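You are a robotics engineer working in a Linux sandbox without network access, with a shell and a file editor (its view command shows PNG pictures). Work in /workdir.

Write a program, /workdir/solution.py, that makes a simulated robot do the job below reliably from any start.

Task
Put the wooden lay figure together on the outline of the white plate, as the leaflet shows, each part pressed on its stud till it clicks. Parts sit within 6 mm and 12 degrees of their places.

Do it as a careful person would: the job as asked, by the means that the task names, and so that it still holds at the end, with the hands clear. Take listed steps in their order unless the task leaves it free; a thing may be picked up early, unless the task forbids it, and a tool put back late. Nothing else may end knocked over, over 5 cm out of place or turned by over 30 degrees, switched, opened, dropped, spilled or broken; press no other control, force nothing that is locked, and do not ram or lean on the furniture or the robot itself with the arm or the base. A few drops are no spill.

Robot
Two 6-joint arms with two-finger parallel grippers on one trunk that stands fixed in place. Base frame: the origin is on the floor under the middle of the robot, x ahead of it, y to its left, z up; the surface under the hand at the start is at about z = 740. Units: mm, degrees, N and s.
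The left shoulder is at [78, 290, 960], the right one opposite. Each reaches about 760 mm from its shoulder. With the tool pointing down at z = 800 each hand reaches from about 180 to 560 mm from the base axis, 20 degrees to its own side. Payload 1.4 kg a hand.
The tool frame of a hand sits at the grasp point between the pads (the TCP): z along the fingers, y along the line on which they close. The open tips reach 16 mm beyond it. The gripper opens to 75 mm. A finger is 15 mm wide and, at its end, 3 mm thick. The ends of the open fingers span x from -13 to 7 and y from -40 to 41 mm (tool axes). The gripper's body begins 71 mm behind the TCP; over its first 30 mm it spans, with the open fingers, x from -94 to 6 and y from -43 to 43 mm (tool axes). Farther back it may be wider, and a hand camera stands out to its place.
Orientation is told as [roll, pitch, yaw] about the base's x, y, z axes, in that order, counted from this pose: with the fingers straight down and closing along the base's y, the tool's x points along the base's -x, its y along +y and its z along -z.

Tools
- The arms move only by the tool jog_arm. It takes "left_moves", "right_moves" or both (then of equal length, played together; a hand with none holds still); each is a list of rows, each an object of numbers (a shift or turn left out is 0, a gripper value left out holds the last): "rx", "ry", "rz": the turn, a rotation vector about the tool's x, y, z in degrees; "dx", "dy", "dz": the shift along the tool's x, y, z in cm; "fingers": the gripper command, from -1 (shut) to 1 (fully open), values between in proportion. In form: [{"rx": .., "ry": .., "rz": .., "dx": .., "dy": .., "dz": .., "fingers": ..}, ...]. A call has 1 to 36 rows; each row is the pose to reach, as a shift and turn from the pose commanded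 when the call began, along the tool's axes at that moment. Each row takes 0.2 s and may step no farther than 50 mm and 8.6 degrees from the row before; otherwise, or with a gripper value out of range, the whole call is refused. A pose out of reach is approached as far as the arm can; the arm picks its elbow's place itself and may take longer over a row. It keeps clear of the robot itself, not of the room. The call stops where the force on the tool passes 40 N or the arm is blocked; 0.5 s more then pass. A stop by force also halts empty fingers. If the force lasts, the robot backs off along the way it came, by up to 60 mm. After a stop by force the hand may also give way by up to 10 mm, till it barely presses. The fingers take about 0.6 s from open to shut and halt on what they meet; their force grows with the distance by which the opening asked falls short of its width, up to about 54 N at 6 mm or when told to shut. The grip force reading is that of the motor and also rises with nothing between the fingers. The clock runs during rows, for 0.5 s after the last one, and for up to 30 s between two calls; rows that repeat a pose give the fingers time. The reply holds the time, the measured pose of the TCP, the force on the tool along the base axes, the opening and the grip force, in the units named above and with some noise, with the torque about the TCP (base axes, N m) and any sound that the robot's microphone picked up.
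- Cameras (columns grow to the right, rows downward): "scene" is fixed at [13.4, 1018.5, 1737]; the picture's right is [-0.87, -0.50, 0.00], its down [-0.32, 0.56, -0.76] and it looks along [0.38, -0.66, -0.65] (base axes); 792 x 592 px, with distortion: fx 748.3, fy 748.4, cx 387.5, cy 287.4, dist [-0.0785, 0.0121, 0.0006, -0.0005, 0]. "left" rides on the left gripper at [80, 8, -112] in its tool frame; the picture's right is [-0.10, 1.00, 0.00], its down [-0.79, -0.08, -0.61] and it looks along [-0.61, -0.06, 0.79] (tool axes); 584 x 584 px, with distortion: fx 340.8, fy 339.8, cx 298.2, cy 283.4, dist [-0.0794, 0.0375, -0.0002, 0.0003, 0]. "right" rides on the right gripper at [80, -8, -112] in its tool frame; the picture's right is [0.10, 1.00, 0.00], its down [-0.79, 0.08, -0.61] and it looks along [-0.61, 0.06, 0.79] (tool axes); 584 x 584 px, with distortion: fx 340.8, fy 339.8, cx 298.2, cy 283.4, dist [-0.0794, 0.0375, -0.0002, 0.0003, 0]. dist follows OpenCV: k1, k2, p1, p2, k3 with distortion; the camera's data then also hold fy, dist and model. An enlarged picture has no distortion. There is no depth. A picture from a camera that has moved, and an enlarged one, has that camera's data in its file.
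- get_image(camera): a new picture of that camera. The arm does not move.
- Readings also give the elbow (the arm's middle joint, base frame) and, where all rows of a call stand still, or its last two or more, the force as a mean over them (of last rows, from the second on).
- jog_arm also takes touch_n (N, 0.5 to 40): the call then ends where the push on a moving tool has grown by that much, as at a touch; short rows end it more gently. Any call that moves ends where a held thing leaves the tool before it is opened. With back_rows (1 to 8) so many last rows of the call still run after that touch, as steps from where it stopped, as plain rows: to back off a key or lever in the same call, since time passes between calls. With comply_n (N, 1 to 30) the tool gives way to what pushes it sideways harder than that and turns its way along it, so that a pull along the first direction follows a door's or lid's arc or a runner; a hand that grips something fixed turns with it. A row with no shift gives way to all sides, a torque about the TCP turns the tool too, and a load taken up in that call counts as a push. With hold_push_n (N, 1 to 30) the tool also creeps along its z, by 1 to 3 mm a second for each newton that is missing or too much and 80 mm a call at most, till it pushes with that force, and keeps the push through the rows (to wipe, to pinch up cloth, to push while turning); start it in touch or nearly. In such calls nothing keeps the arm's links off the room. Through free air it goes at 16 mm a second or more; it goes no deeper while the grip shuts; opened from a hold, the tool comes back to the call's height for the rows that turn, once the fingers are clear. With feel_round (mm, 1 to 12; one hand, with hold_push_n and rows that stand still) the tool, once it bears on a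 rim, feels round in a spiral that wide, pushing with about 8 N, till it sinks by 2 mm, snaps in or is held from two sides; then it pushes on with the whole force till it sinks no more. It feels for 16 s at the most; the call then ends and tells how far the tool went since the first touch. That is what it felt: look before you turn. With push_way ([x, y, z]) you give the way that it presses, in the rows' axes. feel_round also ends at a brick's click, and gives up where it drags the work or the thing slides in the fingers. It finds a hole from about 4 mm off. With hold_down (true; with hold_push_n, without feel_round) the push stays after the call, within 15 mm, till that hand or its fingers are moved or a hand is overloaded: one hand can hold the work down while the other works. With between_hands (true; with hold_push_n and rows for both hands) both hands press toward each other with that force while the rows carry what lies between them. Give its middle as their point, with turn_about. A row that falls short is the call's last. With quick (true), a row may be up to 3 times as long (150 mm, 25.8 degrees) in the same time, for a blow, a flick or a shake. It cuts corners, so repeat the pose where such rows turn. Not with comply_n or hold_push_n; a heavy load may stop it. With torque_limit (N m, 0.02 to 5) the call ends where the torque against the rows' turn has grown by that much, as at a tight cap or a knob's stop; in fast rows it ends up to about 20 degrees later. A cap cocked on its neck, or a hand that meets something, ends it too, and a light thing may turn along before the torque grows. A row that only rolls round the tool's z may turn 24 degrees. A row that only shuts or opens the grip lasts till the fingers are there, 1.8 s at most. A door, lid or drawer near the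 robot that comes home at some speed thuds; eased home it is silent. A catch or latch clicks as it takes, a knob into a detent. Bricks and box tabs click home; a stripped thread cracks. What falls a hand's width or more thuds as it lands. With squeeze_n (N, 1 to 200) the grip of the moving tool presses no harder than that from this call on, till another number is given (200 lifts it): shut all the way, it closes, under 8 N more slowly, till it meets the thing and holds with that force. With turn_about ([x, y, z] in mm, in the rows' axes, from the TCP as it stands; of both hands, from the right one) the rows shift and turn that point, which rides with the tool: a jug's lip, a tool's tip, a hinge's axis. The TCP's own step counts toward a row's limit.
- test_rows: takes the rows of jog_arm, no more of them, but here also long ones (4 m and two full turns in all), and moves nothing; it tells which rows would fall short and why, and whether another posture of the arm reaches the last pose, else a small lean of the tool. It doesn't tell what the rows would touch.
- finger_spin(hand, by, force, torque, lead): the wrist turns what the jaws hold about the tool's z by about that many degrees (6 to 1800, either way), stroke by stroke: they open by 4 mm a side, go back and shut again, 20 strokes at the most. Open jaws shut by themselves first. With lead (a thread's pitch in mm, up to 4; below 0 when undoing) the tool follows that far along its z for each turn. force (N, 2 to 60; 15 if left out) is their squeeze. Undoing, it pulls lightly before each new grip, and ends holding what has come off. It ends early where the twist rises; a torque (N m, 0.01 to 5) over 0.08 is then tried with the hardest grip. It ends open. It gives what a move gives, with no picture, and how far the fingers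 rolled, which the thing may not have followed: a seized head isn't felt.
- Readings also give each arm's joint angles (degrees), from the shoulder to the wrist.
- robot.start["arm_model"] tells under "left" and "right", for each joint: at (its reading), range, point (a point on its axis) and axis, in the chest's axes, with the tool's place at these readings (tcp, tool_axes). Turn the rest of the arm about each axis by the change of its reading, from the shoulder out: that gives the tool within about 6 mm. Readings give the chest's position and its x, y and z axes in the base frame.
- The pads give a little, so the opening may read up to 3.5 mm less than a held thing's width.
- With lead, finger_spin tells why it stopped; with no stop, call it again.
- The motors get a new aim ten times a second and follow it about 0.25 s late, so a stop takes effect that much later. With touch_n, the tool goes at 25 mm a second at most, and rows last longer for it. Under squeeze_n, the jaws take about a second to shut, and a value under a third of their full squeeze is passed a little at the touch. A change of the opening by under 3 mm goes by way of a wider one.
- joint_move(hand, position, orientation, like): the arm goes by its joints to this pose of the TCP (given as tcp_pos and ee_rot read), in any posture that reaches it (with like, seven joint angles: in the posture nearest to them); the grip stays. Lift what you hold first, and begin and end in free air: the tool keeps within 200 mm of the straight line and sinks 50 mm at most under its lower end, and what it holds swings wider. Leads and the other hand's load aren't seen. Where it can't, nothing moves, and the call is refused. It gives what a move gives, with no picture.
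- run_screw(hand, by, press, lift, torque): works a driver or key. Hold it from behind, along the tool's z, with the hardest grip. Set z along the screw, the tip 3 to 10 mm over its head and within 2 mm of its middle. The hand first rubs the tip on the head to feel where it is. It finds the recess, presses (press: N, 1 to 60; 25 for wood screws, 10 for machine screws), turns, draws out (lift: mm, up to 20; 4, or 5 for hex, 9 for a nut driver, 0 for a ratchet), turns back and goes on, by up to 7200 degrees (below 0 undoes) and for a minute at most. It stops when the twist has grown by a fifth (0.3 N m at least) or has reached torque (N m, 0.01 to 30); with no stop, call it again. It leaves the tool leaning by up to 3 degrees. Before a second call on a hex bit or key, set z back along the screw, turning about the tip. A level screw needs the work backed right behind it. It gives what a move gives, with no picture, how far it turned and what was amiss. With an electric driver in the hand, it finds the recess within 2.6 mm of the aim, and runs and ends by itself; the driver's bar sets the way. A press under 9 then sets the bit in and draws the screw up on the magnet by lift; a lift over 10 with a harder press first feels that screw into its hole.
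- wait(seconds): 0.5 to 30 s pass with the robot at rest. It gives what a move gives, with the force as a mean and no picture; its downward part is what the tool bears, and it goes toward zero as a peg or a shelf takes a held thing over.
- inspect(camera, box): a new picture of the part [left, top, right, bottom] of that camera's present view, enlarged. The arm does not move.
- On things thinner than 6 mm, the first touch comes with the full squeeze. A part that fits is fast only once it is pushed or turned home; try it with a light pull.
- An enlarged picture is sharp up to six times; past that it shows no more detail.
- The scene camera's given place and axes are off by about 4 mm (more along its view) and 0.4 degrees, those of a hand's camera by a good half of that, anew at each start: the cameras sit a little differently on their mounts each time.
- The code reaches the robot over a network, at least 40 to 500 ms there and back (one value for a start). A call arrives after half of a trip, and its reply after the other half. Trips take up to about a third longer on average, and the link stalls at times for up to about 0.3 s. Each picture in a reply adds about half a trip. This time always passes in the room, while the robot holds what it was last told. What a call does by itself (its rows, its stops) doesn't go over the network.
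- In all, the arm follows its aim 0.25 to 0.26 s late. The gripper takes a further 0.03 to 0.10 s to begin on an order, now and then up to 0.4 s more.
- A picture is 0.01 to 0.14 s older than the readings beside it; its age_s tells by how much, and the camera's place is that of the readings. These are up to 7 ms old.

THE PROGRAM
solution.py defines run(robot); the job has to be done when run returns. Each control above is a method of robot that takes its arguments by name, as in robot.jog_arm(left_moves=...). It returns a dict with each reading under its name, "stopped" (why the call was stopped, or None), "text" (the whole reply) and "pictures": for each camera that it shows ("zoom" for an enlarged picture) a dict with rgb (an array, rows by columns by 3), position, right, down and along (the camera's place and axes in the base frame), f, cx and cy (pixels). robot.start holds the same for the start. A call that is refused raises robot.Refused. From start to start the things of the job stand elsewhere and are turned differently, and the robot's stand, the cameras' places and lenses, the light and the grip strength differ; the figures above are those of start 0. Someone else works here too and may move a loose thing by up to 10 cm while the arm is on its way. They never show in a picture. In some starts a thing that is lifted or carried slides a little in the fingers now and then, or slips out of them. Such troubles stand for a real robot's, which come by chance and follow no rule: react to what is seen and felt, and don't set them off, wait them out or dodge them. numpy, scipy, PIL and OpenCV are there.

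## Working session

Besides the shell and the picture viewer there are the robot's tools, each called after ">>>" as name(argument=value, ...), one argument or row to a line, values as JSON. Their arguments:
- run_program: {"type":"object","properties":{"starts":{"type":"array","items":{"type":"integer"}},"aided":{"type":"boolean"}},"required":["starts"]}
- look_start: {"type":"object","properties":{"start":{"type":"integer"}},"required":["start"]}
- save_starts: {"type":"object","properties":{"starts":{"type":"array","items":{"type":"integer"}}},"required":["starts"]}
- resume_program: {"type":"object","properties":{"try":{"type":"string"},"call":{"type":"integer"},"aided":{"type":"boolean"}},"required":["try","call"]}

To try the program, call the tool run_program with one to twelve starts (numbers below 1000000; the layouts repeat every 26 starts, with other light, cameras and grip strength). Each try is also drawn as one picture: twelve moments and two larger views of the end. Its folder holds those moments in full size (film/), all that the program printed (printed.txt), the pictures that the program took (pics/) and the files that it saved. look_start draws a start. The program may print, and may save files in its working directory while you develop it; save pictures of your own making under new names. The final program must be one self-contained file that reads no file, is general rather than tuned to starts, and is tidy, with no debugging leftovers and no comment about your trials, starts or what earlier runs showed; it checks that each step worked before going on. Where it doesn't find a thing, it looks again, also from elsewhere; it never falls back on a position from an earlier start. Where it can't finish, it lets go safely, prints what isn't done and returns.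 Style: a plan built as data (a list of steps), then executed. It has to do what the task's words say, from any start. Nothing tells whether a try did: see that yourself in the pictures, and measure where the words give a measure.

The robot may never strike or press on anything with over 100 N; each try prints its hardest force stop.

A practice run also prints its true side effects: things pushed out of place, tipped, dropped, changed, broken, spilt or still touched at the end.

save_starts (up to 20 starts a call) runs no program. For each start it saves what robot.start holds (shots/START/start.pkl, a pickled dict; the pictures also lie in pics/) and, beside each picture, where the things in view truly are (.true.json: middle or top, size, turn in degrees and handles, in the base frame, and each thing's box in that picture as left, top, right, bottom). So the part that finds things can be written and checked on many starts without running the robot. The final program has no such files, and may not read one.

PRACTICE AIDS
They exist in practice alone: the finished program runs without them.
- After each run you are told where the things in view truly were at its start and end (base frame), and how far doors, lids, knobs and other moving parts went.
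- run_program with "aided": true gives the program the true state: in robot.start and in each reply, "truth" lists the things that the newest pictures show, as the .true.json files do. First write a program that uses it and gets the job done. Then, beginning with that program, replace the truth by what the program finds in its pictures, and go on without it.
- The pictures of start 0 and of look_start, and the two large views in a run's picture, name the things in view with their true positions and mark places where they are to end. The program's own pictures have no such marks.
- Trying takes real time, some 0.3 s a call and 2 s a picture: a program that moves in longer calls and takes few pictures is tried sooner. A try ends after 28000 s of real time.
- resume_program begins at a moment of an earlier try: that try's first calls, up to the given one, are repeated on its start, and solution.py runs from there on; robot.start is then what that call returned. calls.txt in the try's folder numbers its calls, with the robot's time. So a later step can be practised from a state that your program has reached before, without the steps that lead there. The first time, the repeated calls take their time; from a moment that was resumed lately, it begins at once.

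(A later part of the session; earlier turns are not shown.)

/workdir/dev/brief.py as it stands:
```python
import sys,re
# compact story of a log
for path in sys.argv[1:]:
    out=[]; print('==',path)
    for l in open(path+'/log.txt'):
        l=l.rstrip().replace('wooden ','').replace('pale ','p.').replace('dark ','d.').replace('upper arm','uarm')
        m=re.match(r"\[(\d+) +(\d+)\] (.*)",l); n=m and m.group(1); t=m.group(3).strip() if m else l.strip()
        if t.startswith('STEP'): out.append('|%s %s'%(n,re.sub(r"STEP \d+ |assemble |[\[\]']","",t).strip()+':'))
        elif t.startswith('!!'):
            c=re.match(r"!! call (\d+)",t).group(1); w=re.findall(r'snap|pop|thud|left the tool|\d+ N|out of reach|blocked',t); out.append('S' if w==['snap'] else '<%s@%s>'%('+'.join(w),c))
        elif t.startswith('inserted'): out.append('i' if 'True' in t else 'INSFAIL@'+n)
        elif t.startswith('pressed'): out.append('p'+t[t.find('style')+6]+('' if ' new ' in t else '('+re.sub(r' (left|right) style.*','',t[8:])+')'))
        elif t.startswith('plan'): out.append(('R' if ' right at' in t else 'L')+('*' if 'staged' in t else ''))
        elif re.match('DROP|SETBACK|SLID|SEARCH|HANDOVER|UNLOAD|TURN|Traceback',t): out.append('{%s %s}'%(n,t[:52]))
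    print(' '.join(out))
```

>>> run_program(
  starts=[49,51,61,81,85,86],
)

```text
start 49: the program ran to its end; ended at 4612 s after 2829 calls; force stops 0; side effects: none; picture: runs/041_start49/film.png
truly, at the start (base frame, mm): wooden pelvis middle [770.0, -342.0, 750.0], turned 25.0 degrees; wooden waist middle [652.0, -311.0, 758.0], turned 92.0 degrees; wooden chest middle [708.0, 351.0, 760.0], turned 80.0 degrees; wooden neck middle [369.0, 383.0, 750.0], turned 170.0 degrees; wooden head middle [658.0, 492.0, 751.0], turned -123.0 degrees; pale thigh middle [369.0, 226.0, 750.0], turned -80.0 degrees; pale shin middle [524.0, 301.0, 758.0], turned -135.0 degrees; pale foot middle [405.0, 316.0, 757.0], turned 68.0 degrees; pale upper arm middle [479.0, 423.0, 758.0], turned 96.0 degrees; pale forearm middle [452.0, 25.0, 757.0], turned 176.0 degrees; pale hand middle [452.0, 145.0, 757.0], turned -180.0 degrees; dark thigh middle [452.0, -166.0, 759.0], turned 162.0 degrees; dark shin middle [494.0, -447.0, 758.0], turned -60.0 degrees; dark foot middle [373.0, -73.0, 748.0], turned -126.0 degrees; dark upper arm middle [452.0, -105.0, 758.0], turned 141.0 degrees; dark forearm middle [386.0, -355.0, 756.0], turned 33.0 degrees
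truly, at the end (base frame, mm): wooden pelvis middle [458.0, 7.0, 768.0], turned -86.0 degrees; wooden waist middle [519.0, -449.0, 758.0], turned -99.0 degrees; wooden chest middle [529.0, -400.0, 760.0], turned -99.0 degrees; wooden neck middle [536.0, -353.0, 757.0], turned -100.0 degrees; wooden head middle [539.0, -318.0, 760.0], turned -99.0 degrees; pale thigh middle [438.0, -63.0, 768.0], turned -86.0 degrees; pale shin middle [436.0, -145.0, 767.0], turned -86.0 degrees; pale foot middle [431.0, -201.0, 766.0], turned -87.0 degrees; pale upper arm middle [479.0, 423.0, 758.0], turned 96.0 degrees; pale forearm middle [464.0, 454.0, 754.0], turned -126.0 degrees; pale hand middle [422.0, 531.0, 748.0], turned 113.0 degrees; dark thigh middle [494.0, -57.0, 768.0], turned -85.0 degrees; dark shin middle [508.0, -136.0, 767.0], turned -85.0 degrees; dark foot middle [512.0, -192.0, 766.0], turned -87.0 degrees; dark upper arm middle [524.0, 511.0, 749.0], turned 77.0 degrees; dark forearm middle [380.0, -355.0, 754.0], turned 26.0 degrees
step 13 placed 11 open 2 snaps 12 pops 3 off 1.9 mm 1.8 deg calls 2829 real 4208 cpu 239 mem 305 | 87 the red bag slipped out of the fingers | 103 the dark thigh slipped out of the fingers | 121 the dark upper arm slipped out of the fingers | 142 the dark foot slipped out of the fingers | 158 the pale forearm slipped out of the fingers | 317 the wooden waist slipped out of the fingers | 379 the wooden chest slipped out of the fingers | 492 the wooden head slipped out of the fingers

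start 51: the program ran to its end; ended at 2049 s after 1238 calls; force stops 1, the hardest at 40 N; side effects: none; picture: runs/041_start51/film.png
truly, at the start (base frame, mm): wooden pelvis middle [422.0, -492.0, 759.0], turned 92.0 degrees; wooden waist middle [588.0, -558.0, 758.0], turned -135.0 degrees; wooden chest middle [632.0, 242.0, 760.0], turned -2.0 degrees; wooden neck middle [455.0, 355.0, 751.0], turned 52.0 degrees; wooden head middle [510.0, 285.0, 760.0], turned -104.0 degrees; pale thigh middle [402.0, 106.0, 759.0], turned -171.0 degrees; pale shin middle [402.0, -14.0, 758.0], turned -177.0 degrees; pale foot middle [368.0, 311.0, 757.0], turned 141.0 degrees; pale upper arm middle [381.0, 229.0, 758.0], turned 127.0 degrees; pale forearm middle [402.0, -75.0, 757.0], turned 176.0 degrees; pale hand middle [402.0, 45.0, 757.0], turned 180.0 degrees; dark thigh middle [402.0, -266.0, 759.0], turned 162.0 degrees; dark shin middle [564.0, -409.0, 758.0], turned 115.0 degrees; dark foot middle [327.0, -70.0, 748.0], turned 51.0 degrees; dark upper arm middle [402.0, -205.0, 758.0], turned 141.0 degrees; dark forearm middle [354.0, -508.0, 757.0], turned -97.0 degrees
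truly, at the end (base frame, mm): wooden pelvis middle [581.0, -97.0, 768.0], turned -90.0 degrees; wooden waist middle [582.0, -51.0, 768.0], turned -89.0 degrees; wooden chest middle [584.0, -1.0, 769.0], turned -92.0 degrees; wooden neck middle [584.0, 45.0, 766.0], turned -89.0 degrees; wooden head middle [581.0, 80.0, 769.0], turned -90.0 degrees; pale thigh middle [556.0, -165.0, 768.0], turned -91.0 degrees; pale shin middle [547.0, -246.0, 767.0], turned -90.0 degrees; pale foot middle [539.0, -302.0, 766.0], turned -90.0 degrees; pale upper arm middle [528.0, -11.0, 767.0], turned -90.0 degrees; pale forearm middle [511.0, -63.0, 766.0], turned -90.0 degrees; pale hand middle [513.0, -111.0, 766.0], turned -91.0 degrees; dark thigh middle [612.0, -164.0, 768.0], turned -90.0 degrees; dark shin middle [619.0, -243.0, 767.0], turned -91.0 degrees; dark foot middle [618.0, -299.0, 766.0], turned -90.0 degrees; dark upper arm middle [643.0, -12.0, 767.0], turned -89.0 degrees; dark forearm middle [653.0, -62.0, 766.0], turned -91.0 degrees
step 25 placed 18 open 0 snaps 19 pops 1 off 1.7 mm 2.4 deg calls 1238 real 1917 cpu 270 mem 294 | 77 the dark hand slipped out of the fingers | 93 the dark thigh slipped out of the fingers | 136 the pale shin slipped out of the fingers | 204 the wooden pelvis slipped out of the fingers | 213 the right arm was stopped on its way | 217 the wooden pelvis slipped out of the fingers | 226 the grasp on the wooden pelvis missed | 318 the wooden waist slipped out of the fingers

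start 61: the program ran to its end; ended at 2228 s after 1566 calls; force stops 0; side effects: figure pale arm on the floor; picture: runs/041_start61/film.png
truly, at the start (base frame, mm): wooden pelvis middle [620.0, -386.0, 759.0], turned 61.0 degrees; wooden waist middle [609.0, -243.0, 758.0], turned -80.0 degrees; wooden chest middle [612.0, 360.0, 760.0], turned -179.0 degrees; wooden neck middle [478.0, 344.0, 757.0], turned 162.0 degrees; wooden head middle [575.0, 563.0, 751.0], turned -166.0 degrees; pale thigh middle [587.0, 456.0, 759.0], turned 173.0 degrees; pale shin middle [375.0, 263.0, 758.0], turned 129.0 degrees; pale foot middle [736.0, 400.0, 749.0], turned -100.0 degrees; pale upper arm middle [337.0, 364.0, 757.0], turned -84.0 degrees; pale forearm middle [442.0, -19.0, 757.0], turned 101.0 degrees; pale hand middle [402.0, 195.0, 757.0], turned -180.0 degrees; dark thigh middle [350.0, -119.0, 759.0], turned 32.0 degrees; dark shin middle [419.0, -289.0, 758.0], turned 72.0 degrees; dark foot middle [329.0, -26.0, 748.0], turned 80.0 degrees; dark upper arm middle [511.0, -275.0, 758.0], turned 91.0 degrees; dark forearm middle [324.0, -301.0, 748.0], turned 79.0 degrees
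truly, at the end (base frame, mm): wooden pelvis middle [579.0, 52.0, 768.0], turned -91.0 degrees; wooden waist middle [580.0, 97.0, 768.0], turned -90.0 degrees; wooden chest middle [581.0, 147.0, 769.0], turned -90.0 degrees; wooden neck middle [581.0, 194.0, 766.0], turned -91.0 degrees; wooden head middle [578.0, 229.0, 769.0], turned -89.0 degrees; pale thigh middle [554.0, -16.0, 768.0], turned -90.0 degrees; pale shin middle [545.0, -98.0, 767.0], turned -90.0 degrees; pale foot middle [538.0, -154.0, 766.0], turned -89.0 degrees; pale upper arm middle [403.0, 515.0, 9.0], turned -74.0 degrees; pale forearm middle [489.0, 380.0, 757.0], turned 115.0 degrees; pale hand middle [371.0, 599.0, 748.0], turned -44.0 degrees; dark thigh middle [610.0, -15.0, 768.0], turned -89.0 degrees; dark shin middle [618.0, -94.0, 767.0], turned -90.0 degrees; dark foot middle [617.0, -150.0, 766.0], turned -91.0 degrees; dark upper arm middle [639.0, 138.0, 767.0], turned -90.0 degrees; dark forearm middle [324.0, -301.0, 748.0], turned 79.0 degrees
step 15 placed 12 open 0 snaps 15 pops 3 off 1.2 mm 1.7 deg calls 1566 real 2117 cpu 237 mem 282 | 79 the dark thigh slipped out of the fingers | 105 the pale forearm slipped out of the fingers | 126 the pale hand slipped out of the fingers | 141 the pale shin slipped out of the fingers | 190 the wooden pelvis slipped out of the fingers | 255 the wooden waist slipped out of the fingers | 305 the wooden chest slipped out of the fingers | 395 the wooden head slipped out of the fingers

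start 81: the program ran to its end; ended at 1979 s after 1122 calls; force stops 0; side effects: none; picture: runs/041_start81/film.png
truly, at the start (base frame, mm): wooden pelvis middle [595.0, -421.0, 757.0], turned 93.0 degrees; wooden waist middle [712.0, -249.0, 758.0], turned 138.0 degrees; wooden chest middle [766.0, 380.0, 760.0], turned -159.0 degrees; wooden neck middle [684.0, 470.0, 757.0], turned -19.0 degrees; wooden head middle [459.0, 462.0, 760.0], turned 157.0 degrees; pale thigh middle [508.0, 245.0, 759.0], turned -19.0 degrees; pale shin middle [420.0, -67.0, 749.0], turned 104.0 degrees; pale foot middle [582.0, 512.0, 748.0], turned -8.0 degrees; pale upper arm middle [518.0, 362.0, 758.0], turned 26.0 degrees; pale forearm middle [524.0, 121.0, 757.0], turned -121.0 degrees; pale hand middle [502.0, 195.0, 757.0], turned -180.0 degrees; dark thigh middle [519.0, -165.0, 759.0], turned -8.0 degrees; dark shin middle [502.0, -234.0, 758.0], turned -173.0 degrees; dark foot middle [510.0, 5.0, 757.0], turned 164.0 degrees; dark upper arm middle [502.0, -55.0, 758.0], turned 141.0 degrees; dark forearm middle [554.0, -324.0, 757.0], turned 168.0 degrees
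truly, at the end (base frame, mm): wooden pelvis middle [679.0, 49.0, 768.0], turned -91.0 degrees; wooden waist middle [681.0, 95.0, 768.0], turned -91.0 degrees; wooden chest middle [683.0, 145.0, 769.0], turned -90.0 degrees; wooden neck middle [683.0, 192.0, 766.0], turned -93.0 degrees; wooden head middle [681.0, 227.0, 769.0], turned -90.0 degrees; pale thigh middle [653.0, -18.0, 768.0], turned -91.0 degrees; pale shin middle [644.0, -100.0, 767.0], turned -90.0 degrees; pale foot middle [635.0, -156.0, 766.0], turned -90.0 degrees; pale upper arm middle [626.0, 135.0, 767.0], turned -91.0 degrees; pale forearm middle [609.0, 83.0, 766.0], turned -90.0 degrees; pale hand middle [611.0, 35.0, 766.0], turned -91.0 degrees; dark thigh middle [709.0, -17.0, 768.0], turned -90.0 degrees; dark shin middle [717.0, -97.0, 767.0], turned -91.0 degrees; dark foot middle [715.0, -153.0, 766.0], turned -91.0 degrees; dark upper arm middle [741.0, 134.0, 767.0], turned -91.0 degrees; dark forearm middle [751.0, 85.0, 766.0], turned -90.0 degrees
step 25 placed 18 open 0 snaps 21 pops 3 off 1.4 mm 2.6 deg calls 1122 real 1717 cpu 137 mem 303 | 157 the pale hand slipped out of the fingers | 303 the wooden waist slipped out of the fingers | 364 the wooden chest slipped out of the fingers | 581 the dark shin slipped out of the fingers | 703 the pale foot slipped out of the fingers | 823 the pale upper arm slipped out of the fingers | 963 the dark hand slipped out of the fingers

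start 85: the program ran to its end; ended at 1731 s after 1040 calls; force stops 0; side effects: none; picture: runs/041_start85/film.png
truly, at the start (base frame, mm): wooden pelvis middle [629.0, -389.0, 759.0], turned 138.0 degrees; wooden waist middle [350.0, -451.0, 758.0], turned 117.0 degrees; wooden chest middle [537.0, 496.0, 751.0], turned -126.0 degrees; wooden neck middle [416.0, 455.0, 751.0], turned 32.0 degrees; wooden head middle [650.0, 317.0, 754.0], turned 26.0 degrees; pale thigh middle [518.0, 284.0, 759.0], turned -7.0 degrees; pale shin middle [352.0, 86.0, 758.0], turned -176.0 degrees; pale foot middle [458.0, 373.0, 757.0], turned -34.0 degrees; pale upper arm middle [341.0, 421.0, 758.0], turned 80.0 degrees; pale forearm middle [258.0, 111.0, 748.0], turned 74.0 degrees; pale hand middle [352.0, 145.0, 757.0], turned -180.0 degrees; dark thigh middle [396.0, -342.0, 759.0], turned 89.0 degrees; dark shin middle [311.0, -322.0, 758.0], turned 103.0 degrees; dark foot middle [312.0, -26.0, 757.0], turned -26.0 degrees; dark upper arm middle [352.0, -105.0, 758.0], turned 141.0 degrees; dark forearm middle [519.0, -407.0, 757.0], turned 178.0 degrees
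truly, at the end (base frame, mm): wooden pelvis middle [528.0, -3.0, 768.0], turned -90.0 degrees; wooden waist middle [530.0, 43.0, 768.0], turned -91.0 degrees; wooden chest middle [532.0, 93.0, 769.0], turned -91.0 degrees; wooden neck middle [532.0, 140.0, 766.0], turned -90.0 degrees; wooden head middle [529.0, 175.0, 769.0], turned -90.0 degrees; pale thigh middle [503.0, -71.0, 768.0], turned -91.0 degrees; pale shin middle [493.0, -152.0, 767.0], turned -90.0 degrees; pale foot middle [485.0, -208.0, 766.0], turned -92.0 degrees; pale upper arm middle [475.0, 83.0, 767.0], turned -92.0 degrees; pale forearm middle [458.0, 31.0, 766.0], turned -90.0 degrees; pale hand middle [460.0, -17.0, 766.0], turned -90.0 degrees; dark thigh middle [558.0, -70.0, 768.0], turned -91.0 degrees; dark shin middle [566.0, -149.0, 767.0], turned -90.0 degrees; dark foot middle [565.0, -205.0, 766.0], turned -90.0 degrees; dark upper arm middle [590.0, 82.0, 767.0], turned -91.0 degrees; dark forearm middle [600.0, 32.0, 766.0], turned -90.0 degrees
step 25 placed 18 open 0 snaps 19 pops 1 off 1.2 mm 2.7 deg calls 1040 real 1568 cpu 139 mem 275 | 96 the dark upper arm slipped out of the fingers | 114 the pale shin slipped out of the fingers | 216 the wooden waist slipped out of the fingers | 268 the wooden chest slipped out of the fingers | 378 the wooden head slipped out of the fingers | 441 the dark thigh slipped out of the fingers | 496 the pale thigh slipped out of the fingers | 624 the dark foot slipped out of the fingers

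start 86: the program ran to its end; ended at 1723 s after 1111 calls; force stops 0; side effects: none; picture: runs/041_start86/film.png
truly, at the start (base frame, mm): wooden pelvis middle [517.0, -426.0, 759.0], turned 16.0 degrees; wooden waist middle [433.0, -337.0, 758.0], turned -16.0 degrees; wooden chest middle [562.0, 310.0, 760.0], turned -179.0 degrees; wooden neck middle [496.0, 441.0, 757.0], turned 67.0 degrees; wooden head middle [345.0, 313.0, 760.0], turned 34.0 degrees; pale thigh middle [419.0, 421.0, 759.0], turned 141.0 degrees; pale shin middle [352.0, 86.0, 758.0], turned -177.0 degrees; pale foot middle [297.0, 398.0, 757.0], turned -169.0 degrees; pale upper arm middle [577.0, 412.0, 758.0], turned -159.0 degrees; pale forearm middle [345.0, 25.0, 757.0], turned 38.0 degrees; pale hand middle [352.0, 145.0, 757.0], turned -180.0 degrees; dark thigh middle [365.0, -220.0, 759.0], turned 74.0 degrees; dark shin middle [263.0, -341.0, 749.0], turned -87.0 degrees; dark foot middle [360.0, -45.0, 757.0], turned 164.0 degrees; dark upper arm middle [352.0, -105.0, 758.0], turned 141.0 degrees; dark forearm middle [628.0, -323.0, 757.0], turned 82.0 degrees
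truly, at the end (base frame, mm): wooden pelvis middle [529.0, 3.0, 768.0], turned -90.0 degrees; wooden waist middle [530.0, 49.0, 768.0], turned -88.0 degrees; wooden chest middle [529.0, 99.0, 769.0], turned -88.0 degrees; wooden neck middle [528.0, 146.0, 766.0], turned -88.0 degrees; wooden head middle [524.0, 180.0, 769.0], turned -88.0 degrees; pale thigh middle [507.0, -65.0, 768.0], turned -88.0 degrees; pale shin middle [500.0, -147.0, 767.0], turned -88.0 degrees; pale foot middle [492.0, -202.0, 766.0], turned -95.0 degrees; pale upper arm middle [473.0, 86.0, 767.0], turned -88.0 degrees; pale forearm middle [458.0, 34.0, 766.0], turned -89.0 degrees; pale hand middle [461.0, -14.0, 766.0], turned -88.0 degrees; dark thigh middle [562.0, -63.0, 768.0], turned -88.0 degrees; dark shin middle [573.0, -142.0, 767.0], turned -88.0 degrees; dark foot middle [572.0, -198.0, 766.0], turned -95.0 degrees; dark upper arm middle [588.0, 90.0, 767.0], turned -89.0 degrees; dark forearm middle [600.0, 41.0, 766.0], turned -87.0 degrees
step 25 placed 18 open 0 snaps 21 pops 3 off 4.5 mm 5.7 deg calls 1111 real 1616 cpu 138 mem 275 | 97 the dark upper arm slipped out of the fingers | 135 the pale forearm slipped out of the fingers | 239 the wooden pelvis slipped out of the fingers | 295 the wooden waist slipped out of the fingers | 349 the wooden chest slipped out of the fingers | 458 the wooden head slipped out of the fingers | 772 the pale foot slipped out of the fingers | 868 the pale upper arm slipped out of the fingers
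```

```bash
cd /workdir; python dev/brief.py runs/041_start49 | cut -c1-7000; python dev/brief.py runs/041_start61 | tail -c 2500
```

```text
== runs/041_start49
|0 look_round: |69 clear_the_way: R* {80 DROP red bag [ 460. -504.  805.]} {83 SEARCH red bag [ 453. -546.  749.]} {87 SETBACK the red bag slipped out of the fingers} R* {95 DROP d.thigh [ 458. -171.  808.]} {98 SEARCH d.thigh [ 549. -361.  749.]} {103 SETBACK the d.thigh slipped out of the fingers} L* {113 DROP d.uarm [555. 151. 808.]} {116 SEARCH d.uarm [429. 485. 749.]} {121 SETBACK the d.uarm slipped out of the fingers} R* {131 DROP d.foot [378. -78. 807.]} {134 SEARCH d.foot [ 468. -340.  749.]} {142 SETBACK the d.foot slipped out of the fingers} L* {151 DROP p.forearm [481. 444. 810.]} {154 SEARCH p.forearm [428. 529. 749.]} {158 SETBACK the p.forearm slipped out of the fingers} L* L* R* L* R* |230 pull_plate: |245 pelvis: R* L i S p1 |298 waist: R* {307 DROP waist [ 646. -242.  813.]} {310 SEARCH waist [442.  90. 749.]} {317 SETBACK the waist slipped out of the fingers} R* L i S p1 |363 chest: L* {371 DROP chest [658. 274. 809.]} {374 SEARCH chest [418. 192. 749.]} {379 SETBACK the chest slipped out of the fingers} L* L i <snap+pop@421> p1 S p1(waist) |437 neck: L i S p1 |472 head: L* {481 DROP head [645. 438. 814.]} {484 SEARCH head [514. 192. 749.]} {492 SETBACK the head slipped out of the fingers} L* L i S p1 |533 d.thigh: R i S p1 |585 p.thigh: L i S p1 |620 d.shin: R {629 DROP d.shin [ 544. -317.  811.]} {632 SEARCH d.shin [511. -91. 749.]} {637 SETBACK the d.shin slipped out of the fingers} R i S p1 |669 p.shin: L* {678 DROP p.shin [549. 234. 810.]} {681 SEARCH p.shin [ 419. -168.  749.]} {691 SETBACK the p.shin slipped out of the fingers} L* {699 HANDOVER p.shin} i S p1 |743 d.foot: R i S p1 |772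 p.foot: L* {781 DROP p.foot [423.  96. 807.]} {784 SEARCH p.foot [410.  37. 749.]} {788 SETBACK the p.foot slipped out of the fingers} R* <pop@796> <pop@804> R {814 SETBACK the grasp on the p.foot missed} R {820 SETBACK the grasp on the p.foot missed} R {826 SETBACK the grasp on the p.foot missed} R {833 SETBACK the grasp on the p.foot missed} R i {855 TURN JOINT p.foot by -5.0 [1.7 5.3] heading off 5.3} S p1 p1(p.shin) p1(waist) p1(chest) p1(p.shin) p1(waist) p1(chest) p1(neck) p1(pelvis) p1(head) p1(waist) p1(d.thigh) p1(p.thigh) p1(d.shin) p1(d.foot) p1(p.foot) p1(chest) p1(neck) p1(pelvis) p1(head) p1(waist) p1(d.thigh) p1(p.thigh) p1(d.shin) p1(d.foot) p1(p.foot) p1(chest) p1(neck) p1(head) p1(waist) p1(chest) p1(neck) p1(head) p1(waist) p1(chest) p1(neck) p1(head) p1(waist) p1(chest) p1(neck) p1(head) p1(waist) p1(chest) p1(neck) p1(head) p1(waist) p1(chest) p1(neck) p1(head) p1(waist) p1(chest) p1(neck) p1(head) p1(waist) p1(chest) p1(neck) p1(head) p1(waist) p1(chest) p1(neck) p1(head) p1(waist) p1(chest) p1(neck) p1(head) p1(waist) p1(chest) p1(neck) p1(head) p1(waist) p1(chest) p1(neck) p1(head) p1(waist) p1(chest) p1(neck) p1(head) p1(waist) p1(chest) p1(neck) p1(head) p1(waist) p1(chest) p1(neck) p1(head) p1(waist) p1(chest) p1(neck) p1(head) p1(waist) p1(chest) p1(neck) p1(head) p1(waist) p1(chest) p1(neck) p1(head) p1(waist) p1(chest) p1(neck) p1(head) p1(waist) p1(chest) p1(neck) p1(head) p1(waist) p1(chest) p1(neck) p1(head) p1(waist) p1(chest) p1(neck) p1(head) p1(waist) p1(chest) p1(neck) p1(head) p1(waist) p1(chest) p1(neck) p1(head) {2528 SETBACK a joint that popped open doesn't click again} p1(p.shin) p1(waist) p1(chest) p1(p.shin) p1(waist) p1(chest) p1(neck) p1(pelvis) p1(head) p1(waist) p1(d.thigh) p1(p.thigh) p1(d.shin) p1(d.foot) p1(p.foot) p1(chest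) p1(neck) p1(pelvis) p1(head) p1(waist) p1(d.thigh) p1(p.thigh) p1(d.shin) p1(d.foot)
he fingers} L* {113 DROP p.hand [409. 217. 808.]} {116 SEARCH p.hand [369. 604. 749.]} {126 SETBACK the p.hand slipped out of the fingers} L* {134 DROP p.shin [400. 522. 809.]} {137 SEARCH p.shin [396. 549. 749.]} {141 SETBACK the p.shin slipped out of the fingers} L* |154 pull_plate: |166 pelvis: R* {169 SEARCH pelvis [ 619. -381.  760.]} R* {182 DROP pelvis [ 623. -382.  810.]} {185 SEARCH pelvis [502. -99. 749.]} {190 SETBACK the pelvis slipped out of the fingers} R* R i S p1 |238 waist: R* {246 DROP waist [540. -42. 808.]} {249 SEARCH waist [406. 117. 749.]} {255 SETBACK the waist slipped out of the fingers} L i S p1 |289 chest: L* {298 DROP chest [567. 442. 813.]} <thud@299> {301 SEARCH chest [488. 525. 749.]} {305 SETBACK the chest slipped out of the fingers} L i <pop+snap@334> p1 S p1(waist) |347 neck: L i S p1 |380 head: L {388 DROP head [449. 236. 812.]} {391 SEARCH head [453. 210. 749.]} {395 SETBACK the head slipped out of the fingers} L* {402 HANDOVER head} L i S p1 |456 d.thigh: R i S p1 |488 p.thigh: L* L S i |525 d.shin: R {535 DROP d.shin [ 432. -195.  811.]} {538 SEARCH d.shin [507. -73. 749.]} {543 SETBACK the d.shin slipped out of the fingers} R* {550 HANDOVER d.shin} R {601 SEARCH d.shin [506. -86. 767.]} i S p1 |612 p.shin: L <snap+pop+pop@653> i S p1(p.thigh) p1(waist) p1(chest) p1(p.thigh) p1(waist) p1(chest) p1(neck) S p1(pelvis) |743 d.foot: R {751 DROP d.foot [348. -36. 806.]} {754 SEARCH d.foot [ 504. -126.  749.]} {761 SETBACK the d.foot slipped out of the fingers} R i S p1 |793 p.foot: L* {802 HANDOVER p.foot} {802 SETBACK the p.foot can't be passed to the other hand} {803 DROP p.foot [651. 241. 816.]} {806 SEARCH p.foot [381.  72. 749.]} {814 SETBACK the p.foot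 slipped out of the fingers} L* {821 HANDOVER p.foot} R i S p1 |878 d.uarm: R* {886 DROP d.uarm [ 511. -271.  808.]} {889 SEARCH d.uarm [391.  62. 749.]} {896 SETBACK the d.uarm slipped out of the fingers} R* L i S p1 |939 p.uarm: L {948 DROP p.uarm [335. 368. 819.]} <thud+thud@949> {951 SEARCH p.uarm [402. 143. 749.]} {1051 SETBACK the p.uarm is not to be found} {1051 SEARCH p.uarm [460.  57. 758.]} {1149 SETBACK the p.uarm is not to be found} {1149 SEARCH p.uarm [460.  57. 758.]} {1249 SETBACK the p.uarm is not to be found} {1249 SEARCH p.uarm [460.  57. 758.]} {1347 SETBACK the p.uarm is not to be found} {1347 SEARCH p.uarm [460.  57. 758.]} {1447 SETBACK the p.uarm is not to be found} {1447 SEARCH p.uarm [460.  57. 758.]} {1549 SETBACK the p.uarm is not to be found}
```

```bash
cd /workdir; awk -F'[][ ]+' '$2>=772 && $2<=835 || /!! call (79|80)/' runs/041_start49/log.txt | cut -c1-220; ls runs/041_start49/dbg | awk -F_ '$1>=780 && $1<=835'; ls runs/041_start49/pics | awk -F_ '$1>=784 && $1<=812' | grep -v json | tr '\n' ' '
```

```text
[772 1179]    sight r True 0.61/539 [-0.2  0.  -0.   0.2 -0.9 -0.1]
[772 1179]    placed dark foot True 0.67/213 [ 0.3 -0.5 -0.4] off [1.2 1.8]
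[772 1179]  pressed dark foot right style 1 new limit 16 heard snap open 0 steps ['0.3 7.5/5.5/5.3'] down True
[772 1179] STEP 13 assemble ['pale foot']
[772 1180]    spot cost 3.1 [412.  59. 758.]
[772 1180]  plan pale foot left at [401. 300. 751.] tilt 0 tip [22.4  0.   3. ] lean -0 w 17.9 open 33.9 cost 0.1 slack 53 staged
[775 1185]    refit pale foot 0.83/238 [ 0.3  0.1  0.5 -1.2 -0.9 -0.6]
[778 1188]    grip 0.0 -> 16.0 [-1.1  0.5 -0.1] aim [ 0.1 -0.3  0.   0.4 -0.3 -0.3]
[780 1190]    load True 0.87/177 [-2.3 -0.5 -0.4  0.4  0.   0.2]
[780 1190]    seating [ inf  0.   2.  22.5]
[780 1191]    spot cost 3.4 [412.  59. 758.]
[781 1197]  DROP pale foot [423.  96. 807.]
[784 1200]  SEARCH pale foot [410.  37. 749.]
[786 1203]    sight l True 0.85/4711 [-0.1  0.  -0.1 -0.5 -1.  -0.3]
[788 1210]    study [427.  83. 755.] [('pale foot', 0.91, 0.67, 0)]
[788 1210] SETBACK the pale foot slipped out of the fingers
[788 1212]    spot cost 5.4 [ 524. -323.  749.]
[788 1212]  plan pale foot right at [418. 107. 759.] tilt 1 tip [15.8  0.7  4.7] lean 20 w 47.6 open 63.6 cost 3.4 slack 20 staged
[791 1221]    refit pale foot 0.69/216 [-0.   0.9 -0.   0.2  0.6 -0.1]
[795 1226]    grip 0.0 -> 46.1 [-1.5 -1.2  0.7] aim [ 0.1  0.  -0.1  1.3  1.4 -1.7]
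   !! call 796 t 1437.9 ['heard: pop']
[797 1229]    load True 0.66/172 [-0.5 -0.4 -0.5 -0.3  0.7 -0.5]
[797 1229]    seating [ inf  0.   2.  52.6]
[797 1230]    spot cost 2.4 [ 411. -277.  749.]
[799 1238]    load True 0.75/170 [ 0.7 -0.1 -0.6 -0.   0.3 -0.1]
[799 1239]    spot cost 2.4 [ 536. -341.  749.]
[801 1244]    load True 0.78/170 [-0.2  0.4  0.6 -0.   0.  -0.1]
[801 1245]    spot cost 2.4 [ 496. -382.  749.]
[803 1250]    load True 0.75/170 [ 0.1 -0.1 -0.1 -0.  -0.4  0.3]
   !! call 804 t 1453.3 ['heard: pop']
[805 1255]    grip 56.6 -> 56.7 [-0.8  0.1  1.2] aim [ 0.2 -0.1  0.6  1.9  1.4 -0.3]
[807 1259]    refit pale foot 0.78/215 [ 0.1 -0.2  0.9 -0.5 -0.7  1.8]
[807 1259]  plan pale foot right at [ 498. -382.  751.] tilt 0 tip [26.6 -0.   3. ] lean -0 w 17.9 open 33.9 cost 0.1 slack 21 direct
[809 1262]    refit pale foot 0.70/251 [-0.9  0.3 -0.2  0.7 -1.1  0.1]
[814 1269] SETBACK the grasp on the pale foot missed
[814 1269]  plan pale foot right at [ 499. -383.  751.] tilt 1 tip [19.1 -0.   3. ] lean -0 w 17.6 open 33.6 cost 1.0 slack 22 direct
[816 1271]    refit pale foot 0.71/251 [-0.   0.  -0.1 -0.1  0.2 -0. ]
[820 1276] SETBACK the grasp on the pale foot missed
[820 1276]  plan pale foot right at [ 499. -383.  751.] tilt 1 tip [ 2.1 -0.   9.4] lean -0 w 16.0 open 32.0 cost 2.0 slack 24 direct
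[822 1278]    refit pale foot 0.72/251 [ 0.3  0.  -0.2  0.3 -0.   0.5]
[826 1283] SETBACK the grasp on the pale foot missed
[826 1283]  plan pale foot right at [ 499. -383.  751.] tilt 1 tip [26.6 -0.   9. ] lean -0 w 17.9 open 33.9 cost 4.1 slack 21 direct
[828 1285]    refit pale foot 0.74/252 [-0.4  0.1 -0.  -0.5 -1.  -0.3]
[833 1291] SETBACK the grasp on the pale foot missed
[833 1292]  plan pale foot right at [ 499. -384.  751.] tilt 1 tip [-2.8 -0.7 10.3] lean -10 w 16.0 open 32.0 cost 2.9 slack 21 direct
[835 1296]    refit pale foot 0.81/240 [ 0.7 -0.5 -0.3 -0.3  0.1  0.8]
0780_load_pale_foot.jpg
0791_refit_pale_foot.jpg
0797_load_pale_foot.jpg
0799_load_pale_foot.jpg
0801_load_pale_foot.jpg
0803_load_pale_foot.jpg
0807_refit_pale_foot.jpg
0809_refit_pale_foot.jpg
0816_refit_pale_foot.jpg
0822_refit_pale_foot.jpg
0828_refit_pale_foot.jpg
0835_refit_pale_foot.jpg
784_zoom.png 786_zoom.png 788_zoom.png 790_zoom.png 793_zoom.png 796_zoom.png 798_zoom.png 803_zoom.png 805_zoom.png 811_zoom.png 
```

```bash
cd /workdir; cat > dev/sheet.py <<'E'
import sys,glob,cv2,numpy as np
# sheet.py run n n n ... : dbg pictures side by side
run=sys.argv[1]; ims=[]
for n in sys.argv[2:]:
    for f in sorted(glob.glob('/workdir/runs/%s/dbg/%04d_*'%(run,int(n))))[:1] if n.isdigit() else [n]:
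        im=cv2.resize(cv2.imread(f),(460,460)); cv2.putText(im,f.split('/')[-1][:24],(4,16),0,.55,(255,0,0),2); ims.append(im)
ims+=[ims[0]*0]*(-len(ims)%3)
cv2.imwrite('/workdir/tmp/a.jpg',np.vstack([np.hstack(ims[i:i+3]) for i in range(0,len(ims),3)]))
E
python dev/sheet.py 041_start49 791 797 799 803 807 816
```

```text
(no output)
```

View /workdir/tmp/a.jpg

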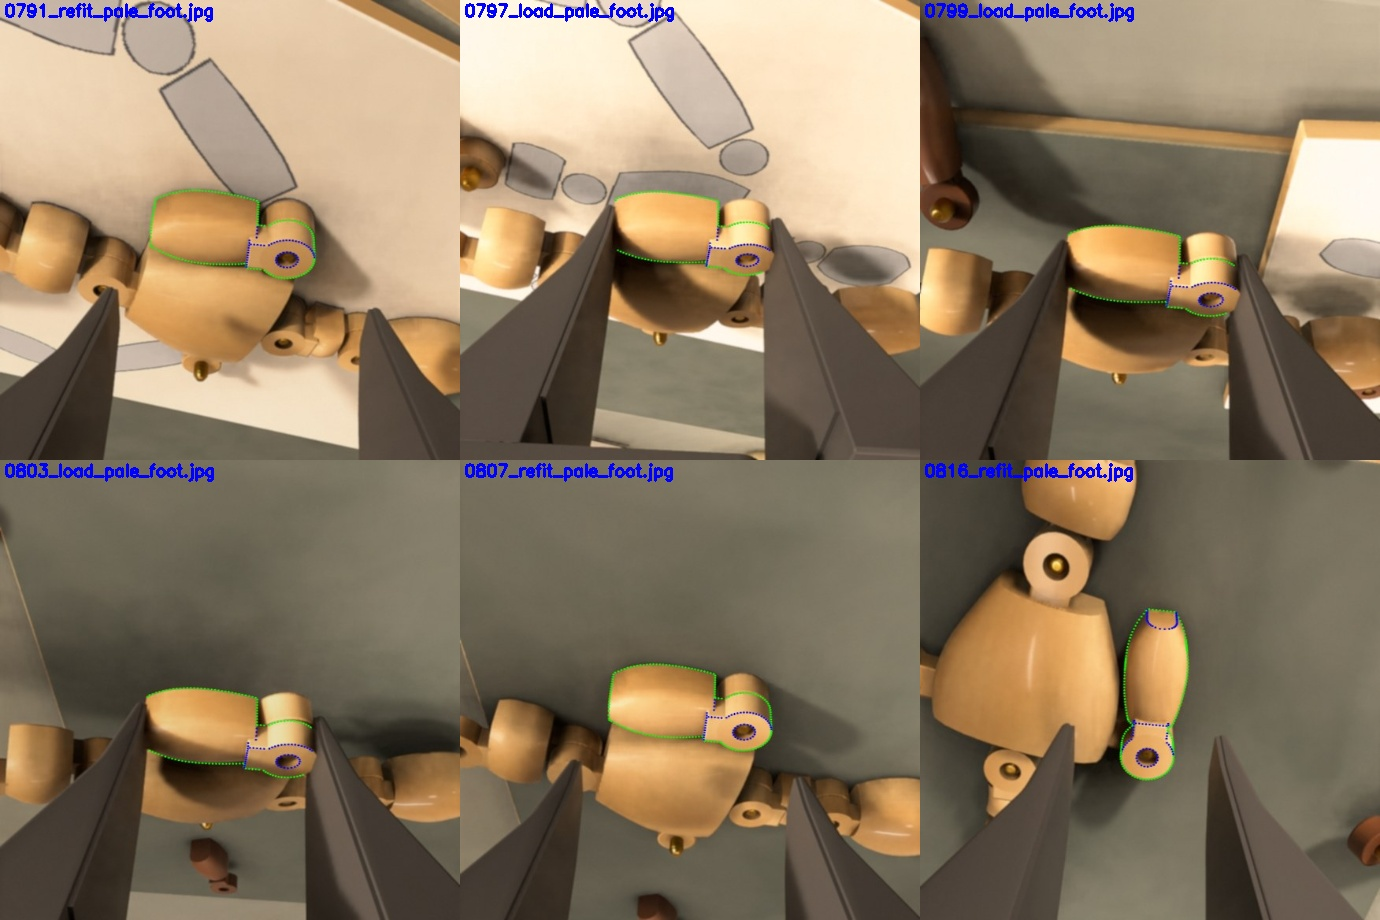

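```bash
cd /workdir; python dev/brief.py runs/041_start51 runs/041_start81 runs/041_start85 runs/041_start86 | sed -E 's/\{[0-9]+ SEARCH [^}]*\} \{[0-9]+ SETBACK the [a-z. ]* slipped out of the fingers\}//g' | cut -c1-3000; awk -F'[][ ]+' '$2>=196 && $2<=228 || /!! call (19|20|21|22)[0-9] /' runs/041_start51/log.txt | cut -c1-250; for r in runs/03[479]* runs/040*; do [ -f $r/log.txt ] && echo -n "${r#runs/}:$(grep -c 'slipped out' $r/log.txt) "; done
```

```text
== runs/041_start51
|0 look_round: |61 clear_the_way: R* {70 DROP d.hand [ 426. -614.  810.]}  R* {85 DROP d.thigh [ 408. -261.  808.]}  R* R* R* {129 DROP p.shin [ 517. -451.  807.]}  R* R* R* |175 pull_plate: |188 pelvis: R* {196 DROP pelvis [ 464. -415.  812.]}  R <left the tool@213> {213 SETBACK the right arm was stopped on its way}  R <40 N@224> {226 SETBACK the grasp on the pelvis missed} R {228 SEARCH pelvis [ 459. -402.  765.]} R i S p1 |301 waist: R* {309 DROP waist [ 595. -552.  808.]}  R* R i S p1 |360 chest: L {363 SEARCH chest [644. 244. 761.]} L {378 DROP chest [460.   1. 808.]}  R i <snap+pop@414> p1 S p1(waist) |429 neck: L {437 DROP neck [472. 314. 811.]}  L* L* {454 HANDOVER neck} L i S p1 |508 head: L i S p1 |539 d.thigh: R i S p1 |570 p.thigh: R i S p1 |595 d.shin: R {603 DROP d.shin [ 541. -359.  812.]}  R i S p1 |643 p.shin: R* {645 SEARCH p.shin [ 478. -431.  758.]} R* {657 HANDOVER p.shin} R i S p1 |705 d.foot: R {711 SEARCH d.foot [327. -82. 749.]} <left the tool@712> {716 SETBACK the d.foot slipped out of the fingers} L* {725 HANDOVER d.foot} {742 DROP d.foot [ 494. -118.  897.]} <thud@743>  R* {757 HANDOVER d.foot} R R {808 SEARCH d.foot [ 505. -295.  766.]} i S p1 |819 p.foot: L* {828 DROP p.foot [416. 159. 806.]}  L* R S i |874 d.uarm: L i S p1 |904 p.uarm: L {912 DROP p.uarm [390. 154.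 809.]}  L i S p1 |950 d.forearm: R {960 DROP d.forearm [ 452. -430.  810.]}  R i S p1 |1005 p.forearm: R i S p1 |1034 d.hand: R i S p1 |1064 p.hand: R i S p1 |1090 red bag: {1100 SEARCH red bag [ 631. -454.  757.]} {1105 SLID red bag [ 691. -489.  757.] to [ 674. -459.  75} R* R <left the tool@1126> {1126 SETBACK the right arm was stopped on its way}  R* {1133 SEARCH red bag [ 364. -255.  764.]} {1147 SEARCH red bag [ 399. -316.  763.]} {1151 SLID red bag [ 364. -255.  763.] to [ 357. -286.  76} R* R* {1160 HANDOVER red bag} L i S p1 |1212 check_figure: |1220 push_plate_back: |1237 secure_figure: |1237 push_plate_back: |1237 withdraw:
== runs/041_start81
|0 look_round: |66 clear_the_way: L* {74 UNLOAD} <thud@77> {78 SEARCH d.thigh [475. 121. 853.]} R* L* R* L* L* {150 DROP p.hand [494. 254. 808.]}  L* L* L* {191 HANDOVER p.hand} |213 pull_plate: |231 pelvis: R* L i S p1 |282 waist: R* {293 DROP waist [ 667. -101.  810.]}  R* L i S p1 |348 chest: L* {356 DROP chest [749. 367. 816.]}  L* L i <snap+pop@409> p1 S p1(waist) |423 neck: L* L i S p1 |466 head: L i S p1 |494 d.thigh: L i S p1 |530 p.thigh: L i S p1 |565 d.shin: R {574 DROP d.shin [ 552. -102.  808.]}  R i S p1 |614 p.shin: R i S p1 |645 d.foot: R i S p1 |677 p.foot: L {687 DROP p.foot [581. 522. 808.]}  L i S p1 |773 d.uarm: L i S p1 |807 p.uarm: L {816 DROP p.uarm [443. 140. 807.]}  L <pop@829> i S p1 S <pop@860> p1(chest) S p1(waist) |876 d.forearm: R i S p1 |904 p.forearm: L i S p1 |939 d.hand: R* {950 DROP d.hand [ 492. -273.  808.]}  R* {970 HANDOVER d.hand} L i S p1 |1016 p.hand: R i S p1 |1050 red bag: R* R i S p1 |1091 check_figure: |1099 push_plate_back: |1121 secure_figure: |1121 push_plate_back: |1121 withdraw:
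== runs/041_start85
|0 look_round: |68 clear_the_way: L* {78 DROP d.uarm [451.  75. 807.]}  R* {107 DROP p.shin [ 512. -407.  807.]}  L* L* {136 HANDOVER d.uarm} |158 pull_plate: |170 pelvis: R i S p1 |200 waist: R {208 DROP waist [509. -93. 812.]}  R i S p1 |250 chest: L* {261 DROP chest [540. 499. 810.]}  L* L i <pop+snap@310> p1 S p1(waist) |326 neck: L i S p1 |356 head: L* {366 DROP head [659. 321. 808.]}  L* L i S p1 |424 d.thigh: R {434 DROP d.thigh [ 456. -225.  805.]}  R i S p1 |476 p.thigh: L {486 DROP p.thigh [485. 272. 812.]}  L i S p1 |533 d.shin: R i S p1 |564 p.shin: R* {572 HANDOVER p.shin} S i |605 d.foot: R {614 DROP d.foot [364. -47. 807.]}  R R R R R R {636 SETBACK the d.foot doesn't show clearly} R R R R R R INSFAIL@663 R i S p1 |698 p.foot: L* R S i |737 d.uarm: L i S p1 |772 p.uarm: L i S p1 |800 d.forearm: R i S p1 |847 p.forearm: L S i |875 d.hand: R* R i S p1 |925 p.hand: L i S p1 |959 red bag: R {969 DROP red bag [ 439. -137.  810.]}  R i S p1 |1015 check_figure: |1023 push_plate_back: |1039 secure_figure: |1039 push_plate_back: |1039 withdraw:
== runs/041_start86
|0 look_round: |65 clear_the_way: R* L* {89 DROP d.uarm [464. 416. 806.]}  R* L* {122 DROP p.forearm [383.  88. 807.]}  R* L* {152 SEARCH p.hand [342. 146. 758.]} L* L* {171 SEARCH p.forearm [395.  91. 773.]} L* {183 HANDOVER p.forearm} |205 pull_plate: |217 pelvis: R* {226 DROP pelvis [ 512. -425.  808.]}  R* R i S p1 |280 waist: R* {288 DROP waist [334. -34. 812.]}  L i S p1 |333 chest: L* {342 DROP chest [547. 313. 813.]}  L* L i <snap+pop@395> p1 S p1(waist) |411 neck: L i S p1 |443 head: L {451 DROP head [427. 237. 811.]}  L i S p1 |492 d.thigh: R i S p1 |529 p.thigh: L* R i S p1 |580 d.shin: R {605 SEARCH d.shin [ 516. -143.  767.]} i S p1 |616 p.shin: R <snap+pop@636> i p1(p.thigh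) p1(waist) p1(chest) p1(p.thigh) S p1(waist) {700 TURN JOINT pelvis by -1.8 [0.3 0.2] heading off 0.2} <pop@711> S |725 d.foot: R i S p1 |755 p.foot: L* {764 DROP p.foot [ 335. -140.  808.]}  R i S p1 |801 d.uarm: L i S p1 |852 p.uarm: L {861 DROP p.uarm [425.  96. 808.]}  L i S p1 |892 d.forearm: R* L i S p1 |935 p.forearm: R i S p1 |963 d.hand: R {971 DROP d.hand [ 472. -338.  806.]}  R i S p1 |1011 p.hand: L i S p1 |1040 red bag: R {1050 DROP red bag [ 402. -136.  805.]}  R i S p1 |1089 check_figure: |1097 push_plate_back: |1110 secure_figure: |1110 push_plate_back: |1110 withdraw:
[196  273]  DROP wooden pelvis [ 464. -415.  812.]
[199  276]  SEARCH wooden pelvis [ 479. -208.  749.]
[201  278]    sight r True 0.95/3093 [-0.1  0.  -0.3  1.4  0.1 -0.2]
[204  293]    study [ 444. -414.  755.] [('wooden pelvis', 0.74, 0.68, 26)]
[204  293] SETBACK the wooden pelvis slipped out of the fingers
[204  293]  plan wooden pelvis right at [ 457. -418.  761.] tilt 27 tip [ 8.1 -0.   7. ] lean -0 w 54.0 open 63.0 cost 1.0 slack 49 direct
[206  300]    refit wooden pelvis 0.61/569 [ 0.1  0.5  0.1  1.6 -0.3  0. ]
[210  304]    grip 0.0 -> 53.0 [-0.5  0.1  1.3] aim [ 0.2  0.1 -0.2 -0.2  0.6 -1.1]
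[212  306]    load True 0.65/524 [ 0.9 -0.3  0.1  1.8  0.2  0.1]
[212  306]  insert wooden pelvis right slack 32
[212  306]    seating [ 0.   0.   2.  63.5]
   !! call 213 t 336.5 ['stopped in row 8 (right hand): the held thing left the tool; the commanded pose is now the measured one']
[213  308] SETBACK the right arm was stopped on its way
[213  308]  SEARCH wooden pelvis [ 461. -358.  749.]
[215  310]    sight r True 0.94/2019 [ 0.   0.1 -0.1 -0.1 -0.3 -0.1]
[217  318]    study [ 458. -393.  755.] [('wooden pelvis', 0.76, 0.77, 17)]
[217  318] SETBACK the wooden pelvis slipped out of the fingers
[217  318]  plan wooden pelvis right at [ 461. -397.  756.] tilt 17 tip [ 6.5 -0.   4.4] lean 10 w 54.0 open 63.0 cost 0.1 slack 41 direct
[219  322]    refit wooden pelvis 0.64/560 [-0.   0.5 -0.2  0.5 -1.7 -0.3]
   !! call 224 t 358.8 ['stopped in row 1 (right hand): the force on the tool passed its limit at 40 N (the readings are from after the stop); the commanded pose is now the measured one']
[224  328]    grip 0.0 -> 0.1 [-0.2 -1.5  6.1] aim [0. 0. 0. 0. 0. 0.]
[225  329]    grip 63.0 -> 62.6 [ 0.9  0.3 -0.1] aim [ 0.5 -0.3  0.2  1.1  1.8 -0.1]
[226  329] SETBACK the grasp on the wooden pelvis missed
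[226  329]  plan wooden pelvis right at [ 462. -399.  756.] tilt 17 tip [1.4 0.  5.2] lean -20 w 54.0 open 63.0 cost 0.4 slack 32 direct
[228  333]    refit wooden pelvis 0.15/531 None
[228  333]  SEARCH wooden pelvis [ 459. -402.  765.]
034_start10:0 034_start18:0 034_start3:0 034_start7:0 037_start26:0 037_start27:4 037_start29:1 037_start30:0 037_start31:2 037_start32:0 037_start33:2 037_start34:1 037_start36:0 037_start37:0 039_start64:0 039_start65:0 039_start66:0 039_start67:2 039_start68:2 039_start69:2 039_start70:0 039_start71:0 039_start72:3 039_start73:0 040_start74:1 040_start75:0 040_start76:2 040_start77:2 040_start78:0 040_start79:1 040_start80:0 040_start87:1 
```

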